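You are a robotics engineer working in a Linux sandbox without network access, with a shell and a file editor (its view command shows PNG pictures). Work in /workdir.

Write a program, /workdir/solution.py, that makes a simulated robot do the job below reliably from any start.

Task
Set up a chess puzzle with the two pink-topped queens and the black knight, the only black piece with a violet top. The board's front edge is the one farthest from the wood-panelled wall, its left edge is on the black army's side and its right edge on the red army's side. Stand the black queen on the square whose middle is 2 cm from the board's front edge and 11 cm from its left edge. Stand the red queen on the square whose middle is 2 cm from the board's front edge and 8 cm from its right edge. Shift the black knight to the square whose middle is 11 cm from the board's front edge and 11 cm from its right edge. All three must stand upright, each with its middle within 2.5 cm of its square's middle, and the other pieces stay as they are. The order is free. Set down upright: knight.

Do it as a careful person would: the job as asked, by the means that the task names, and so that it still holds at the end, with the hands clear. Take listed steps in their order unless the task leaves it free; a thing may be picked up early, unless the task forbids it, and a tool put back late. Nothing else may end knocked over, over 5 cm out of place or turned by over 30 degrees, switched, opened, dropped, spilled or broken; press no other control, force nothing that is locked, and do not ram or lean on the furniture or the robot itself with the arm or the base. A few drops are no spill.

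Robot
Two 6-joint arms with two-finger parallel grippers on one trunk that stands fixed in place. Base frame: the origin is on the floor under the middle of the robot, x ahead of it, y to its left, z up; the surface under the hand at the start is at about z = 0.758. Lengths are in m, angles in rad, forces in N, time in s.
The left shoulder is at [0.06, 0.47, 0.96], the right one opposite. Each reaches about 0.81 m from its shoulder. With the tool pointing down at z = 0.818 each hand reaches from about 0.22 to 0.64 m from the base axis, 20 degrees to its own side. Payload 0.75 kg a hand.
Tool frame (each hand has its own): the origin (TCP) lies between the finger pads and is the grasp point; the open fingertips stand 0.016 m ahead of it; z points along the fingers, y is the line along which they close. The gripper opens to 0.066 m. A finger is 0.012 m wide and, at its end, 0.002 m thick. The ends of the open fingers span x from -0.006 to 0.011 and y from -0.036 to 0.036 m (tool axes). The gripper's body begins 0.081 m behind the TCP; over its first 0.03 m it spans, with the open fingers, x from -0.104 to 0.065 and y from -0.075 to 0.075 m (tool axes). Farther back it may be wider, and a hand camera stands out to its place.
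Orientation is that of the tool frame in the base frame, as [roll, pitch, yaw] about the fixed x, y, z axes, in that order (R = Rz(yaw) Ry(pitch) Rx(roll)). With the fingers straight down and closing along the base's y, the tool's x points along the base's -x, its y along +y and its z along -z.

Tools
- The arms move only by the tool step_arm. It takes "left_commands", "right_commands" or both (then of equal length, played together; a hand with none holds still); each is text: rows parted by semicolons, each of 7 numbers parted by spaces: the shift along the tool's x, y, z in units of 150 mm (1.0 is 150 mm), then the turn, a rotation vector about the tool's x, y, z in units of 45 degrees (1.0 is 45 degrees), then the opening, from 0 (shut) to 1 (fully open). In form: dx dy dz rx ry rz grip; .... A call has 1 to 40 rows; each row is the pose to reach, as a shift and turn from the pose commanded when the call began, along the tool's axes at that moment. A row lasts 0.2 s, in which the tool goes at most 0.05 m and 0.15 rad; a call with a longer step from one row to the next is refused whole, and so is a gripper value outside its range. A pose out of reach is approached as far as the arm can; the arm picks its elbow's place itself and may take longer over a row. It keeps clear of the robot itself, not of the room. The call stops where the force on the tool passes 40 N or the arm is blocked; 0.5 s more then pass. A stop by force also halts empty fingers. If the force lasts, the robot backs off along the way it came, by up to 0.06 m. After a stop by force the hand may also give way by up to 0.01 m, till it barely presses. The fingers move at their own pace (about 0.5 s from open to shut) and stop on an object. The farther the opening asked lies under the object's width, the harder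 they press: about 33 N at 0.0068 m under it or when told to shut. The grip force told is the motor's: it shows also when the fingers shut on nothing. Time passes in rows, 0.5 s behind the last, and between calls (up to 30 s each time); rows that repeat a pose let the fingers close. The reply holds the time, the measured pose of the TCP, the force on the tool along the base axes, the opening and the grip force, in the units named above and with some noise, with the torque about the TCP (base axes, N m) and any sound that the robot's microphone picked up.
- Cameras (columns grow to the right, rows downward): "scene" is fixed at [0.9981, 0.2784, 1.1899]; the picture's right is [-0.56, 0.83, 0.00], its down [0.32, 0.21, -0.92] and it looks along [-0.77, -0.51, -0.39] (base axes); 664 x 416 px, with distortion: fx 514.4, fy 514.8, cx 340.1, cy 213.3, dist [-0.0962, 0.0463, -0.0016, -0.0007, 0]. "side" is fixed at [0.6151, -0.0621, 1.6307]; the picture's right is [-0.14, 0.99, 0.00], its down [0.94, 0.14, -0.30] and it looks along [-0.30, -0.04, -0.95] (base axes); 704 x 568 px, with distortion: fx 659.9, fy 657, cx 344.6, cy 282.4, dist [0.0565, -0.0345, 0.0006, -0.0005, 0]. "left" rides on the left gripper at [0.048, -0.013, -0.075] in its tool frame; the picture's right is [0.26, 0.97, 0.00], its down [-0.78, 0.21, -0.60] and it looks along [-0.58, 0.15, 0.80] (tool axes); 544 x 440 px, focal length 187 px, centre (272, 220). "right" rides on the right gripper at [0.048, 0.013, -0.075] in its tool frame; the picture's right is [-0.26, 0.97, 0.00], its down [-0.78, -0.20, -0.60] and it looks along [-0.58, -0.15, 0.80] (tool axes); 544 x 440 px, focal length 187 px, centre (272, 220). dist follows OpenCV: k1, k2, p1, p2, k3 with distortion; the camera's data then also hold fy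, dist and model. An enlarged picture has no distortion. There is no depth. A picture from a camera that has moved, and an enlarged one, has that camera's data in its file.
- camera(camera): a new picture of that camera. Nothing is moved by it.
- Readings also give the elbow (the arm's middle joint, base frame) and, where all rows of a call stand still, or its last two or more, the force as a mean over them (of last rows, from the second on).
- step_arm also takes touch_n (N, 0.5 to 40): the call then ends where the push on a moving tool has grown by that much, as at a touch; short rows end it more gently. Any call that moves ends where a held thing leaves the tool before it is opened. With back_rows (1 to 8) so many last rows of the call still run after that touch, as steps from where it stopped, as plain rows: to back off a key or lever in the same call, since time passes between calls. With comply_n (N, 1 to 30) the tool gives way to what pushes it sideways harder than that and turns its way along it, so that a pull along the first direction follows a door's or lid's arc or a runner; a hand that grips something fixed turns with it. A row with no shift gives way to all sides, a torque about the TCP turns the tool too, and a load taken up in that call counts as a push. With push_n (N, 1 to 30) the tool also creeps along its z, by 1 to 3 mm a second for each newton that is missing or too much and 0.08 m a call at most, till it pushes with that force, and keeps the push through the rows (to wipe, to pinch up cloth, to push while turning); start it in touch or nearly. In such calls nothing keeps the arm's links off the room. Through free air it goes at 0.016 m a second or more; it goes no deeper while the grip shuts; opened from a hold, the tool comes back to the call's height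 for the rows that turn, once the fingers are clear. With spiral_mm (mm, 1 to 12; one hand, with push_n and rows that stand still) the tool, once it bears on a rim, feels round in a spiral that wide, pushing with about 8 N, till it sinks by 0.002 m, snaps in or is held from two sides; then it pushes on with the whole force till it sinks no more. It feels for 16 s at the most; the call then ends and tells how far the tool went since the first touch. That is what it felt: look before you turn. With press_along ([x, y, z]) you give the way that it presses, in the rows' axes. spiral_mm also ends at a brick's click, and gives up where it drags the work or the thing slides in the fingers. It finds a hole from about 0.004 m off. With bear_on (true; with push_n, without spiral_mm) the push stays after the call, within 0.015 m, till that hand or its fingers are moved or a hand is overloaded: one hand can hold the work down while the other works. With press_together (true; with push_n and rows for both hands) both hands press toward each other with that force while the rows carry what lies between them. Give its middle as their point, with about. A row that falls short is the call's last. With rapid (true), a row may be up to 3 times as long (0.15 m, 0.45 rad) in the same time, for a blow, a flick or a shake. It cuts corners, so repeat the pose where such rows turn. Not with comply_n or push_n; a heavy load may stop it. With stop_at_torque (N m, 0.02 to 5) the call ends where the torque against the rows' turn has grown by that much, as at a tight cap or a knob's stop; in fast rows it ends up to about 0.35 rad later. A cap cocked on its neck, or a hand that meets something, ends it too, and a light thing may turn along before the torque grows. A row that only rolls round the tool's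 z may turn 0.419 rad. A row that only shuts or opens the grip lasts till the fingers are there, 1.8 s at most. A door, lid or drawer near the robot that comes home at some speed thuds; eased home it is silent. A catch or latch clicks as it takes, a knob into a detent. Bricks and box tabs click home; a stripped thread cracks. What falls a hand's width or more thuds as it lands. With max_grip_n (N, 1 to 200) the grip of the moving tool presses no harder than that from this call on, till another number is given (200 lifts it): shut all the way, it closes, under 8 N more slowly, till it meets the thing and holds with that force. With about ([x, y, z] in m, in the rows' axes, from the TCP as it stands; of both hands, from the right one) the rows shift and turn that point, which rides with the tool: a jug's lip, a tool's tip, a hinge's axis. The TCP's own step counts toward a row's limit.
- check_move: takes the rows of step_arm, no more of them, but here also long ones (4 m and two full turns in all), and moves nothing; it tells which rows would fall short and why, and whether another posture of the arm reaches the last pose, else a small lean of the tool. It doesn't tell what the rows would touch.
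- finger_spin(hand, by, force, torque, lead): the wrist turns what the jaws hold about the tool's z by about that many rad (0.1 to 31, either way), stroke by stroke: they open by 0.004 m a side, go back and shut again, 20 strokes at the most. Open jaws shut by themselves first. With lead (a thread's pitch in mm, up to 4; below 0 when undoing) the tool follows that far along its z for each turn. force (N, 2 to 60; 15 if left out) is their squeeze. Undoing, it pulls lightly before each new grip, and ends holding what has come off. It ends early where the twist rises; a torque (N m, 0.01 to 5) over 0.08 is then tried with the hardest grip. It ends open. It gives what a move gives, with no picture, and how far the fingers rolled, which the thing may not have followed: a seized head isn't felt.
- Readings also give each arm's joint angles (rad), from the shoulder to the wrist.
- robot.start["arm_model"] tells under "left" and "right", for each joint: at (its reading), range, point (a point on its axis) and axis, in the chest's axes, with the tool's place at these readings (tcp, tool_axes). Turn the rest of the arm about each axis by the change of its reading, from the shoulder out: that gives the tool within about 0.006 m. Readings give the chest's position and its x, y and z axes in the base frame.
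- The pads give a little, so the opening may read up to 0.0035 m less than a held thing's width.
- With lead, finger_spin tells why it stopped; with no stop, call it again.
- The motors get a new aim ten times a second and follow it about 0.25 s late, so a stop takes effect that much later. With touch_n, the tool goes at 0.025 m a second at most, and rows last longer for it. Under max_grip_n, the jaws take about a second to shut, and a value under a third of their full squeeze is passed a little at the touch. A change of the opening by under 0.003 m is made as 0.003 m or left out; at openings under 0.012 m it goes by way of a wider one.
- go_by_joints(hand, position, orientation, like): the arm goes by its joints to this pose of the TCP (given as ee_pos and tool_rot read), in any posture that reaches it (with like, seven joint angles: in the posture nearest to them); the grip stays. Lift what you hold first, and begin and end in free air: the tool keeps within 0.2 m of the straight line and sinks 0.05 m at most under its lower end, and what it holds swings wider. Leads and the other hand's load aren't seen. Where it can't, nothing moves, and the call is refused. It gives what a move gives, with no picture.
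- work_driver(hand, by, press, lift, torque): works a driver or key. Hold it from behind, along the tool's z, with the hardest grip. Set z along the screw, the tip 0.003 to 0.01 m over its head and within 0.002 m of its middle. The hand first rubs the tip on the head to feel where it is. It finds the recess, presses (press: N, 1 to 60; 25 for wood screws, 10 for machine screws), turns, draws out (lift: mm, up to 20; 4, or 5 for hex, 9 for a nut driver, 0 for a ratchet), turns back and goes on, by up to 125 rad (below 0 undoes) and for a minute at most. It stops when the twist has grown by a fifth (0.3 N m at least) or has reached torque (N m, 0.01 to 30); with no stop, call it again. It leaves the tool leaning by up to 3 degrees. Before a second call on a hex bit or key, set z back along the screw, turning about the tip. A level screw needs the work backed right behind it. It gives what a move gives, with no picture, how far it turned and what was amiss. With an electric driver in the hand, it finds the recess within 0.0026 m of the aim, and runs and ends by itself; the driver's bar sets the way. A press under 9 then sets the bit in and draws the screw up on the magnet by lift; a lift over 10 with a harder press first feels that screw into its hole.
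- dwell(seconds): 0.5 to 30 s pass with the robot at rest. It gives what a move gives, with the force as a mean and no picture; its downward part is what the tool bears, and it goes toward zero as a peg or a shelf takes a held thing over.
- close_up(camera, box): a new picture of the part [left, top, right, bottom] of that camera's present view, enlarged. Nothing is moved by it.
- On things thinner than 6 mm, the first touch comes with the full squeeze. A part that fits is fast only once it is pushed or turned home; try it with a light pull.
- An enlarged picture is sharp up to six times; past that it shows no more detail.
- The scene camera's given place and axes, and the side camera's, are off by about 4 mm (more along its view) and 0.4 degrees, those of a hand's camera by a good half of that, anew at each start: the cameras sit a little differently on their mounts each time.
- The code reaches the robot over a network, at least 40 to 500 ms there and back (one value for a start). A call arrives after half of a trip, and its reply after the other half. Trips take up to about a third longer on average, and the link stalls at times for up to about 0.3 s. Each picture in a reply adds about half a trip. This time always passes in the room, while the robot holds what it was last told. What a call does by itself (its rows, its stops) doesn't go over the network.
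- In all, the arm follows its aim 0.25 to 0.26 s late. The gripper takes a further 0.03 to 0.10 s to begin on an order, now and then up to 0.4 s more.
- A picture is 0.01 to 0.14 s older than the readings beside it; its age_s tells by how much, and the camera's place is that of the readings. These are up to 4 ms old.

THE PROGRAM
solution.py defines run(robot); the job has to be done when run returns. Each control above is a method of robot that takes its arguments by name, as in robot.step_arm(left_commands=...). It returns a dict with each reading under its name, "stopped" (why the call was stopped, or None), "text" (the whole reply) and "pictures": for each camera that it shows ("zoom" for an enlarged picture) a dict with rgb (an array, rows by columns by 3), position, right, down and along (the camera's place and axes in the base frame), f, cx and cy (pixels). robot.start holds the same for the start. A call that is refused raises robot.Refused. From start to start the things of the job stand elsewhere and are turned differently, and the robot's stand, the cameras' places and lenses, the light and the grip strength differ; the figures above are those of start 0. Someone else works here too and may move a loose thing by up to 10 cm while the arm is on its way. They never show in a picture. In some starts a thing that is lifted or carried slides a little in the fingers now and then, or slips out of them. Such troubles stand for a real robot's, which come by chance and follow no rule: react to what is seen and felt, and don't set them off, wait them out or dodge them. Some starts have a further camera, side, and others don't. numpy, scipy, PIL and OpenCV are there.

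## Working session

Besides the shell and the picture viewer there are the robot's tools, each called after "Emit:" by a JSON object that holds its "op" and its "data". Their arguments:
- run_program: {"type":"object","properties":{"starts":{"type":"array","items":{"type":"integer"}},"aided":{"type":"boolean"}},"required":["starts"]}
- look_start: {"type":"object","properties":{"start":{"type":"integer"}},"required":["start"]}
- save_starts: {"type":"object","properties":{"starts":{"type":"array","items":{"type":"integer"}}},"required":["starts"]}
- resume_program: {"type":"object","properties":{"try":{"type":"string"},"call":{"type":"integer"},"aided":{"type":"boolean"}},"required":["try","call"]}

Start 0 reads:
t: 0.0
left_ee_pos: [0.2842, 0.0594, 1.0634]
left_tool_rot: [3.129, -0.005, 3.141]
left_force: [0.4, -0.8, 0.4]
left_moment: [0.01, 0.03, 0.01]
left_finger_gap: 0.0659
left_grasp_force: 0.0
left_joint angles: [1.072, 0.415, 0.0, 0.979, 0.0, 1.761, 1.072]
left_elbow: [0.144, 0.316, 1.21]
right_ee_pos: [0.3517, -0.2262, 1.0616]
right_tool_rot: [-3.135, -0.007, 3.142]
right_force: [-0.8, 0.0, -1.3]
right_moment: [0.04, -0.02, 0.02]
right_finger_gap: 0.0659
right_grasp_force: 0.0
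right_joint angles: [0.696, 0.077, 0.0, 1.473, 0.0, 1.604, 0.695]
right_elbow: [0.1231, -0.4169, 1.2549]
chest position: [0.0001, -0.0002, 0.9602]
chest axes: [[1.0, 0.0002, 0.0], [-0.0002, 1.0, 0.0], [0.0, 0.0, 1.0]]
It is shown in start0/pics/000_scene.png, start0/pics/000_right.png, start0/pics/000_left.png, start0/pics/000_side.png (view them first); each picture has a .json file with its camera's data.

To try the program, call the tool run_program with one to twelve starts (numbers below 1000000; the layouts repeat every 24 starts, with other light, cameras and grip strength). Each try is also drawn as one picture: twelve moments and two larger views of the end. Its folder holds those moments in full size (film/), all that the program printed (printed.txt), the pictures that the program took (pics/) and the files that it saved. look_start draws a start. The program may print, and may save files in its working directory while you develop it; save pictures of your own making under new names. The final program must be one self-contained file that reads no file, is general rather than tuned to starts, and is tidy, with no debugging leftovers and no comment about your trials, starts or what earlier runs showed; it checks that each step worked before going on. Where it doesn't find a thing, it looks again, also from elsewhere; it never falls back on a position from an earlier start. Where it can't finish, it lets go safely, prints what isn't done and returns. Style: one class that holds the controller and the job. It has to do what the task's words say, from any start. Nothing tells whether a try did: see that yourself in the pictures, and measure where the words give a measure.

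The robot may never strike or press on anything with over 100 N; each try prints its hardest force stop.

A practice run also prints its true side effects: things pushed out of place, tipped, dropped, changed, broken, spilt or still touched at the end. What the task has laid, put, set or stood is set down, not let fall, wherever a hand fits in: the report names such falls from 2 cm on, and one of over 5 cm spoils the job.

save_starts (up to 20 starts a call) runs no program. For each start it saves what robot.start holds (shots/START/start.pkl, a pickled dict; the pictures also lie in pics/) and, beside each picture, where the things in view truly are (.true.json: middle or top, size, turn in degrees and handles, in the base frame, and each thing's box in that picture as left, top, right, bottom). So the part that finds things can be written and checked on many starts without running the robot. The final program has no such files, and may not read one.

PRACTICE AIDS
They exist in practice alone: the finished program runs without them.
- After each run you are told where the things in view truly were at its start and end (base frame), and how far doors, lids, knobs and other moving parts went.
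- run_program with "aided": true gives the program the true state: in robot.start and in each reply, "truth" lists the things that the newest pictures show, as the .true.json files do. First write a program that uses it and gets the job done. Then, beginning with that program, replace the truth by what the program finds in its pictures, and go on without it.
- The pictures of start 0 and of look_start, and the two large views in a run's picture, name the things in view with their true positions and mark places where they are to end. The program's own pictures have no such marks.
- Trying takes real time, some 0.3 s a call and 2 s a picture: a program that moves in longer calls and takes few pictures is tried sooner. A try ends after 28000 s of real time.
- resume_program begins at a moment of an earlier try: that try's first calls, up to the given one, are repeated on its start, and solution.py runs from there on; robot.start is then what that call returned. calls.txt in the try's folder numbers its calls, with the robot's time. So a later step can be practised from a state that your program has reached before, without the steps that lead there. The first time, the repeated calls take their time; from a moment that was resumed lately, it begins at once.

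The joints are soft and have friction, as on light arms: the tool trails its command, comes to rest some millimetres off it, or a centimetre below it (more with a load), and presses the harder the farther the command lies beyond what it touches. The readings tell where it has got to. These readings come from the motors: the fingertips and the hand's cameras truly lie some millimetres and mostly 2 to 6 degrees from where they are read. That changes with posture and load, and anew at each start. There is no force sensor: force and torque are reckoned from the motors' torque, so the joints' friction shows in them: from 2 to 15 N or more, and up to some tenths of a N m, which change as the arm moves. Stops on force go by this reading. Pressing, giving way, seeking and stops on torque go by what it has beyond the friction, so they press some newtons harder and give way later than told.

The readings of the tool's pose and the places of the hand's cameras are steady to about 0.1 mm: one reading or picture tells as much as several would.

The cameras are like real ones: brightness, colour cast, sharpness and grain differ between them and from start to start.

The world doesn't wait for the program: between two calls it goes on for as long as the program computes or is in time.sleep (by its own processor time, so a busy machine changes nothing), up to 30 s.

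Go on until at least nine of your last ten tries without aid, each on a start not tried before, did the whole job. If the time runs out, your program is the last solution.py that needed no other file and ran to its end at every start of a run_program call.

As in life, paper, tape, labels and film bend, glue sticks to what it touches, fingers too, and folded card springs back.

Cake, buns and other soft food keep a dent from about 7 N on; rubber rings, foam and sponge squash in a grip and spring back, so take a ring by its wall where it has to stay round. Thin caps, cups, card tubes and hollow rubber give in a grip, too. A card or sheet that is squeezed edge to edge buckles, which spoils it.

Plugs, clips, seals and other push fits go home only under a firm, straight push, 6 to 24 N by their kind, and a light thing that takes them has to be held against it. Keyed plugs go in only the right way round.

```bash
cd /workdir; ls -laR . | head -60; for f in start0/pics/*.json; do echo $f; cat $f; echo; done; nproc; free -g; python3 -c "import cv2, scipy, numpy; print(cv2.__version__, scipy.__version__, numpy.__version__)"; pip list 2>/dev/null
```

```text
.:
total 16
drwxr-xr-x  4 agent agent 4096 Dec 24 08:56 .
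drwxr-xr-x 22 root  root  4096 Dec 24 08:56 ..
drwxr-xr-x  2 agent agent 4096 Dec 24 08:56 pics
drwxr-xr-x  3 agent agent 4096 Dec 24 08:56 start0

./pics:
total 8
drwxr-xr-x 2 agent agent 4096 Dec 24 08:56 .
drwxr-xr-x 4 agent agent 4096 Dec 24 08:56 ..

./start0:
total 12
drwxr-xr-x 3 agent agent 4096 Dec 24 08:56 .
drwxr-xr-x 4 agent agent 4096 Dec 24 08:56 ..
drwxr-xr-x 2 agent agent 4096 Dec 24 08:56 pics

./start0/pics:
total 1684
drwxr-xr-x 2 agent agent   4096 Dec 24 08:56 .
drwxr-xr-x 3 agent agent   4096 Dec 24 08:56 ..
-rw-r--r-- 1 agent agent    198 Jan  1  1970 000_left.json
-rw-r--r-- 1 agent agent 361754 Jan  1  1970 000_left.png
-rw-r--r-- 1 agent agent    198 Jan  1  1970 000_right.json
-rw-r--r-- 1 agent agent 355293 Jan  1  1970 000_right.png
-rw-r--r-- 1 agent agent    277 Jan  1  1970 000_scene.json
-rw-r--r-- 1 agent agent 426862 Jan  1  1970 000_scene.png
-rw-r--r-- 1 agent agent    278 Jan  1  1970 000_side.json
-rw-r--r-- 1 agent agent 547693 Jan  1  1970 000_side.png
start0/pics/000_left.json
{"position": [0.2375, 0.0444, 1.1392], "right": [-0.2569, 0.9664, 0.0124], "down": [0.7788, 0.1994, 0.5948], "along": [0.5723, 0.1625, -0.8038], "f": 187.0, "cx": 272.0, "cy": 220.0, "age_s": 0.038}
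start0/pics/000_right.json
{"position": [0.3048, -0.2128, 1.1367], "right": [0.2551, 0.9669, -0.0098], "down": [0.78, -0.1998, 0.5931], "along": [0.5715, -0.159, -0.8051], "f": 187.0, "cx": 272.0, "cy": 220.0, "age_s": 0.054}
start0/pics/000_scene.json
{"position": [0.9981, 0.2784, 1.1899], "right": [-0.5551, 0.8318, 0.0], "down": [0.3203, 0.2138, -0.9229], "along": [-0.7676, -0.5123, -0.385], "f": 514.4, "cx": 340.1, "cy": 213.3, "fy": 514.8, "dist": [-0.0962, 0.0463, -0.0016, -0.0007, 0], "model": "radial", "age_s": 0.047}
start0/pics/000_side.json
{"position": [0.6151, -0.0621, 1.6307], "right": [-0.1426, 0.9898, 0.0], "down": [0.9433, 0.1359, -0.3027], "along": [-0.2996, -0.0432, -0.9531], "f": 659.9, "cx": 344.6, "cy": 282.4, "fy": 657.0, "dist": [0.0565, -0.0345, 0.0006, -0.0005, 0], "model": "radial", "age_s": 0.034}
2
               total        used        free      shared  buff/cache   available
Mem:               3           0           3           0           0           3
Swap:              0           0           0
4.12.0 1.16.1 2.3.5
```

View /workdir/start0/pics/000_scene.png

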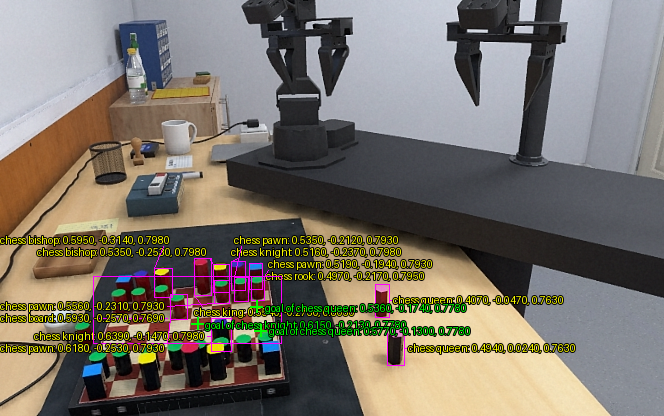

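View /workdir/start0/pics/000_side.png

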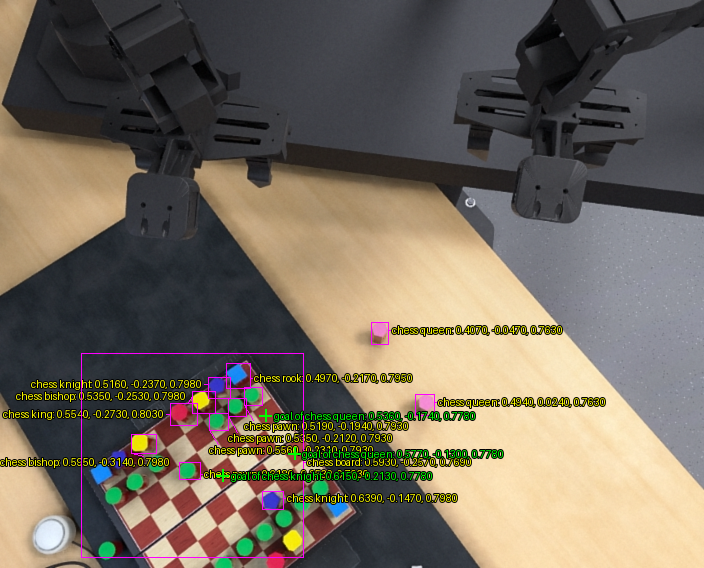

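View /workdir/start0/pics/000_left.png

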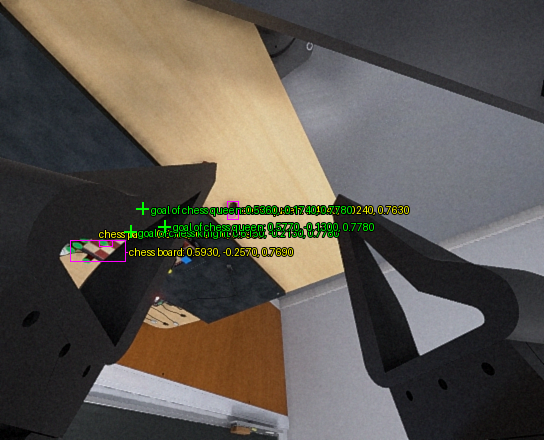

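View /workdir/start0/pics/000_right.png

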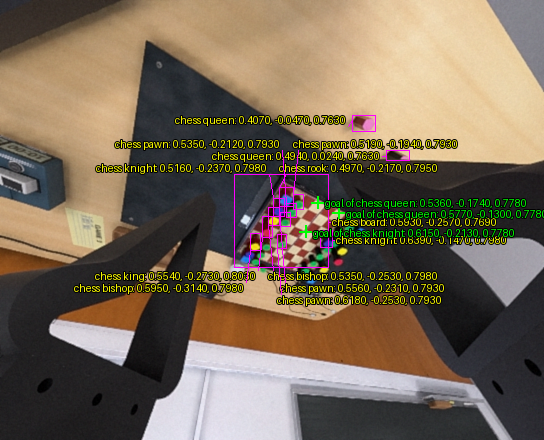

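Emit:
{"op": "save_starts", "data": {"starts": [0,1,2,3,4,5,6,7,8,9,10,11,12,13,14,15,16,17,18,19]}}

```text
shots/0: start.pkl, pics/000_scene.true.json, pics/000_right.true.json, pics/000_left.true.json, pics/000_side.true.json
shots/1: start.pkl, pics/000_scene.true.json, pics/000_right.true.json, pics/000_left.true.json, pics/000_side.true.json
shots/2: start.pkl, pics/000_scene.true.json, pics/000_right.true.json, pics/000_left.true.json, pics/000_side.true.json
shots/3: start.pkl, pics/000_scene.true.json, pics/000_right.true.json, pics/000_left.true.json, pics/000_side.true.json
shots/4: start.pkl, pics/000_scene.true.json, pics/000_right.true.json, pics/000_left.true.json, pics/000_side.true.json
shots/5: start.pkl, pics/000_scene.true.json, pics/000_right.true.json, pics/000_left.true.json, pics/000_side.true.json
shots/6: start.pkl, pics/000_scene.true.json, pics/000_right.true.json, pics/000_left.true.json, pics/000_side.true.json
shots/7: start.pkl, pics/000_scene.true.json, pics/000_right.true.json, pics/000_left.true.json, pics/000_side.true.json
shots/8: start.pkl, pics/000_scene.true.json, pics/000_right.true.json, pics/000_left.true.json, pics/000_side.true.json
shots/9: start.pkl, pics/000_scene.true.json, pics/000_right.true.json, pics/000_left.true.json, pics/000_side.true.json
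shots/10: start.pkl, pics/000_scene.true.json, pics/000_right.true.json, pics/000_left.true.json, pics/000_side.true.json
shots/11: start.pkl, pics/000_scene.true.json, pics/000_right.true.json, pics/000_left.true.json, pics/000_side.true.json
shots/12: start.pkl, pics/000_scene.true.json, pics/000_right.true.json, pics/000_left.true.json, pics/000_side.true.json
shots/13: start.pkl, pics/000_scene.true.json, pics/000_right.true.json, pics/000_left.true.json, pics/000_side.true.json
shots/14: start.pkl, pics/000_scene.true.json, pics/000_right.true.json, pics/000_left.true.json, pics/000_side.true.json
shots/15: start.pkl, pics/000_scene.true.json, pics/000_right.true.json, pics/000_left.true.json, pics/000_side.true.json
shots/16: start.pkl, pics/000_scene.true.json, pics/000_right.true.json, pics/000_left.true.json, pics/000_side.true.json
shots/17: start.pkl, pics/000_scene.true.json, pics/000_right.true.json, pics/000_left.true.json, pics/000_side.true.json
shots/18: start.pkl, pics/000_scene.true.json, pics/000_right.true.json, pics/000_left.true.json, pics/000_side.true.json
shots/19: start.pkl, pics/000_scene.true.json, pics/000_right.true.json, pics/000_left.true.json, pics/000_side.true.json
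```

```bash
cd /workdir; ls shots/0 shots/0/pics; cat shots/0/pics/000_scene.true.json; echo; python3 -c "
import pickle
d=pickle.load(open('shots/0/start.pkl','rb'))
for k,v in d.items():
    if k=='pictures':
        for c,p in v.items():
            print(c,{a:(b if a!='rgb' else b.shape) for a,b in p.items()})
    else: print(k,repr(v))
"
```

```text
shots/0:
pics
start.pkl

shots/0/pics:
000_left.json
000_left.png
000_left.true.json
000_right.json
000_right.png
000_right.true.json
000_scene.json
000_scene.png
000_scene.true.json
000_side.json
000_side.png
000_side.true.json
{"time_s": 0.0, "things": [{"name": "chess knight", "centre": [0.639, -0.147, 0.798], "size": [0.021, 0.02, 0.04], "yaw": -123.0, "tilt": 0, "foot_top_z": [0.778, 0.818], "box": [211, 318, 231, 351]}, {"name": "chess square e5", "top": [0.615, -0.213, 0.778], "size": [0.008, 0.008], "yaw": -135.0}, {"name": "chess queen", "centre": [0.494, 0.024, 0.763], "size": [0.021, 0.018, 0.046], "yaw": -170.0, "tilt": 0, "foot_top_z": [0.74, 0.786], "box": [387, 328, 404, 365]}, {"name": "chess square h4", "top": [0.577, -0.13, 0.778], "size": [0.008, 0.008], "yaw": -135.0}, {"name": "chess queen", "centre": [0.407, -0.047, 0.763], "size": [0.021, 0.018, 0.046], "yaw": 144.0, "tilt": 0, "foot_top_z": [0.74, 0.786], "box": [375, 284, 389, 317]}, {"name": "chess square h6", "top": [0.536, -0.174, 0.778], "size": [0.008, 0.008], "yaw": -135.0}, {"name": "chess rook", "centre": [0.497, -0.217, 0.795], "size": [0.019, 0.019, 0.035], "yaw": -136.0, "tilt": 0, "foot_top_z": [0.778, 0.813], "box": [249, 263, 262, 289]}, {"name": "chess knight", "centre": [0.516, -0.237, 0.798], "size": [0.021, 0.02, 0.04], "yaw": -105.0, "tilt": 0, "foot_top_z": [0.778, 0.819], "box": [231, 261, 245, 290]}, {"name": "chess pawn",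 "centre": [0.519, -0.194, 0.793], "size": [0.018, 0.018, 0.03], "yaw": -143.0, "tilt": 0, "foot_top_z": [0.778, 0.807], "box": [251, 276, 264, 300]}, {"name": "chess bishop", "centre": [0.535, -0.253, 0.798], "size": [0.018, 0.018, 0.04], "yaw": -49.0, "tilt": 0, "foot_top_z": [0.778, 0.818], "box": [213, 264, 229, 292]}, {"name": "chess pawn", "centre": [0.535, -0.212, 0.793], "size": [0.018, 0.018, 0.03], "yaw": 175.0, "tilt": 0, "foot_top_z": [0.778, 0.807], "box": [234, 277, 248, 301]}, {"name": "chess king", "centre": [0.554, -0.273, 0.803], "size": [0.019, 0.019, 0.051], "yaw": -93.0, "tilt": 0, "foot_top_z": [0.778, 0.829], "box": [194, 258, 211, 295]}, {"name": "chess pawn", "centre": [0.556, -0.231, 0.793], "size": [0.018, 0.018, 0.03], "yaw": -80.0, "tilt": 0, "foot_top_z": [0.778, 0.807], "box": [214, 280, 229, 303]}, {"name": "chess bishop", "centre": [0.595, -0.314, 0.798], "size": [0.018, 0.018, 0.04], "yaw": -77.0, "tilt": 0, "foot_top_z": [0.778, 0.818], "box": [154, 268, 172, 297]}, {"name": "chess board", "centre": [0.593, -0.257, 0.769], "size": [0.124, 0.247, 0.021], "yaw": -135.0, "tilt": 0, "foot_top_z": [0.758, 0.779], "box": [93, 276, 281, 343]}, {"name": "chess pawn", "centre": [0.618, -0.253, 0.793], "size": [0.018, 0.018, 0.03], "yaw": -141.0, "tilt": 0, "foot_top_z": [0.778, 0.807], "box": [170, 294, 187, 319]}]}
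stopped None
text 't: 0.0\nleft_ee_pos: [0.2842, 0.0594, 1.0634]\nleft_tool_rot: [3.129, -0.005, 3.141]\nleft_force: [0.4, -0.8, 0.4]\nleft_moment: [0.01, 0.03, 0.01]\nleft_finger_gap: 0.0659\nleft_grasp_force: 0.0\nleft_joint angles: [1.072, 0.415, 0.0, 0.979, 0.0, 1.761, 1.072]\nleft_elbow: [0.144, 0.316, 1.21]\nright_ee_pos: [0.3517, -0.2262, 1.0616]\nright_tool_rot: [-3.135, -0.007, 3.142]\nright_force: [-0.8, 0.0, -1.3]\nright_moment: [0.04, -0.02, 0.02]\nright_finger_gap: 0.0659\nright_grasp_force: 0.0\nright_joint angles: [0.696, 0.077, 0.0, 1.473, 0.0, 1.604, 0.695]\nright_elbow: [0.1231, -0.4169, 1.2549]\nchest position: [0.0001, -0.0002, 0.9602]\nchest axes: [[1.0, 0.0002, 0.0], [-0.0002, 1.0, 0.0], [0.0, 0.0, 1.0]]'
t 0.0
left_ee_pos [0.2842, 0.0594, 1.0634]
left_tool_rot [3.129, -0.005, 3.141]
left_force [0.4, -0.8, 0.4]
left_moment [0.01, 0.03, 0.01]
left_finger_gap 0.0659
left_grasp_force 0.0
left_joint angles [1.072, 0.415, 0.0, 0.979, 0.0, 1.761, 1.072]
left_elbow [0.144, 0.316, 1.21]
right_ee_pos [0.3517, -0.2262, 1.0616]
right_tool_rot [-3.135, -0.007, 3.142]
right_force [-0.8, 0.0, -1.3]
right_moment [0.04, -0.02, 0.02]
right_finger_gap 0.0659
right_grasp_force 0.0
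right_joint angles [0.696, 0.077, 0.0, 1.473, 0.0, 1.604, 0.695]
right_elbow [0.1231, -0.4169, 1.2549]
chest position [0.0001, -0.0002, 0.9602]
chest axes [[1.0, 0.0002, 0.0], [-0.0002, 1.0, 0.0], [0.0, 0.0, 1.0]]
scene {'position': array([0.9981, 0.2784, 1.1899]), 'right': array([-0.5551,  0.8318,  0.    ]), 'down': array([ 0.3203,  0.2138, -0.9229]), 'along': array([-0.7676, -0.5123, -0.385 ]), 'f': 514.4, 'cx': 340.1, 'cy': 213.3, 'fy': 514.8, 'dist': array([-0.0962,  0.0463, -0.0016, -0.0007,  0.    ]), 'model': 'radial', 'age_s': 0.047, 'rgb': (416, 664, 3)}
right {'position': array([ 0.3048, -0.2128,  1.1367]), 'right': array([ 0.2551,  0.9669, -0.0098]), 'down': array([ 0.78  , -0.1998,  0.5931]), 'along': array([ 0.5715, -0.159 , -0.8051]), 'f': 187.0, 'cx': 272.0, 'cy': 220.0, 'age_s': 0.054, 'rgb': (440, 544, 3)}
left {'position': array([0.2375, 0.0444, 1.1392]), 'right': array([-0.2569,  0.9664,  0.0124]), 'down': array([0.7788, 0.1994, 0.5948]), 'along': array([ 0.5723,  0.1625, -0.8038]), 'f': 187.0, 'cx': 272.0, 'cy': 220.0, 'age_s': 0.038, 'rgb': (440, 544, 3)}
side {'position': array([ 0.6151, -0.0621,  1.6307]), 'right': array([-0.1426,  0.9898,  0.    ]), 'down': array([ 0.9433,  0.1359, -0.3027]), 'along': array([-0.2996, -0.0432, -0.9531]), 'f': 659.9, 'cx': 344.6, 'cy': 282.4, 'fy': 657.0, 'dist': array([ 0.0565, -0.0345,  0.0006, -0.0005,  0.    ]), 'model': 'radial', 'age_s': 0.034, 'rgb': (568, 704, 3)}
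arm_model {'left': {'at': [1.07128, 0.41521, 0.0, 0.97896, 0.0, 1.76156, 1.07111], 'range': [[-3.05433, 3.05433], [-1.81514, 1.22173], [0.0, 0.0], [0.03491, 3.10669], [-3.05433, 3.05433], [-1.8326, 2.19911], [-3.05433, 3.05433]], 'point': [[0.06, 0.47, -0.0481], [0.06, 0.47, 0.0], [0.06, 0.47, 0.0], [0.1441, 0.3159, 0.2505], [0.2384, 0.1431, 0.2856], [0.2855, 0.0567, 0.3032], [0.2848, 0.058, 0.1985]], 'axis': [[0.0, 0.0, -1.0], [0.8778, 0.479, 0.0], [0.0, 0.0, 0.0], [0.8778, 0.479, 0.0], [-0.4716, 0.8641, -0.1757], [0.8778, 0.479, -0.0001], [0.0068, -0.0124, 0.9999]], 'slides': [False, False, False, False, False, False, False], 'tcp': [0.2843, 0.0592, 0.1035], 'tool_axes': [[-1.0, -0.0007, 0.006], [-0.0006, 0.9999, 0.0124], [-0.006, 0.0124, -0.9999]]}, 'right': {'at': [0.69639, 0.07645, 0.0, 1.47271, -0.0007, 1.60361, 0.69499], 'range': [[-3.05433, 3.05433], [-1.81514, 1.22173], [0.0, 0.0], [0.03491, 3.10669], [-3.05433, 3.05433], [-1.8326, 2.19911], [-3.05433, 3.05433]], 'point': [[0.06, -0.47, -0.048], [0.06, -0.47, 0.0], [0.06, -0.47, 0.0], [0.1231, -0.4172, 0.2946], [0.2765, -0.2889, 0.2989], [0.3532, -0.2248, 0.301], [0.3524, -0.2256, 0.1963]], 'axis': [[0.0, 0.0, 1.0], [-0.6414, 0.7672, 0.0], [0.0, 0.0, 0.0], [-0.6414, 0.7672, 0.0], [0.767, 0.6413, 0.0215], [-0.6414, 0.7672, -0.0006], [-0.0082, -0.0077, -0.9999]], 'slides': [False, False, False, False, False, False, False], 'tcp': [0.3517, -0.2264, 0.1013], 'tool_axes': [[-1.0, -0.0006, 0.0074], [-0.0007, 1.0, -0.0077], [-0.0074, -0.0077, -0.9999]]}}
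```

Emit:
{"op": "save_starts", "data": {"starts": [20,21,22,23,24,25,26,27,28,29,30,31,32,33,34,35,36,37,38,39]}}

```text
shots/20: start.pkl, pics/000_scene.true.json, pics/000_right.true.json, pics/000_left.true.json, pics/000_side.true.json
shots/21: start.pkl, pics/000_scene.true.json, pics/000_right.true.json, pics/000_left.true.json, pics/000_side.true.json
shots/22: start.pkl, pics/000_scene.true.json, pics/000_right.true.json, pics/000_left.true.json, pics/000_side.true.json
shots/23: start.pkl, pics/000_scene.true.json, pics/000_right.true.json, pics/000_left.true.json, pics/000_side.true.json
shots/24: start.pkl, pics/000_scene.true.json, pics/000_right.true.json, pics/000_left.true.json, pics/000_side.true.json
shots/25: start.pkl, pics/000_scene.true.json, pics/000_right.true.json, pics/000_left.true.json, pics/000_side.true.json
shots/26: start.pkl, pics/000_scene.true.json, pics/000_right.true.json, pics/000_left.true.json, pics/000_side.true.json
shots/27: start.pkl, pics/000_scene.true.json, pics/000_right.true.json, pics/000_left.true.json, pics/000_side.true.json
shots/28: start.pkl, pics/000_scene.true.json, pics/000_right.true.json, pics/000_left.true.json, pics/000_side.true.json
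shots/29: start.pkl, pics/000_scene.true.json, pics/000_right.true.json, pics/000_left.true.json, pics/000_side.true.json
shots/30: start.pkl, pics/000_scene.true.json, pics/000_right.true.json, pics/000_left.true.json, pics/000_side.true.json
shots/31: start.pkl, pics/000_scene.true.json, pics/000_right.true.json, pics/000_left.true.json, pics/000_side.true.json
shots/32: start.pkl, pics/000_scene.true.json, pics/000_right.true.json, pics/000_left.true.json, pics/000_side.true.json
shots/33: start.pkl, pics/000_scene.true.json, pics/000_right.true.json, pics/000_left.true.json, pics/000_side.true.json
shots/34: start.pkl, pics/000_scene.true.json, pics/000_right.true.json, pics/000_left.true.json, pics/000_side.true.json
shots/35: start.pkl, pics/000_scene.true.json, pics/000_right.true.json, pics/000_left.true.json, pics/000_side.true.json
shots/36: start.pkl, pics/000_scene.true.json, pics/000_right.true.json, pics/000_left.true.json, pics/000_side.true.json
shots/37: start.pkl, pics/000_scene.true.json, pics/000_right.true.json, pics/000_left.true.json, pics/000_side.true.json
shots/38: start.pkl, pics/000_scene.true.json, pics/000_right.true.json, pics/000_left.true.json, pics/000_side.true.json
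shots/39: start.pkl, pics/000_scene.true.json, pics/000_right.true.json, pics/000_left.true.json, pics/000_side.true.json
```

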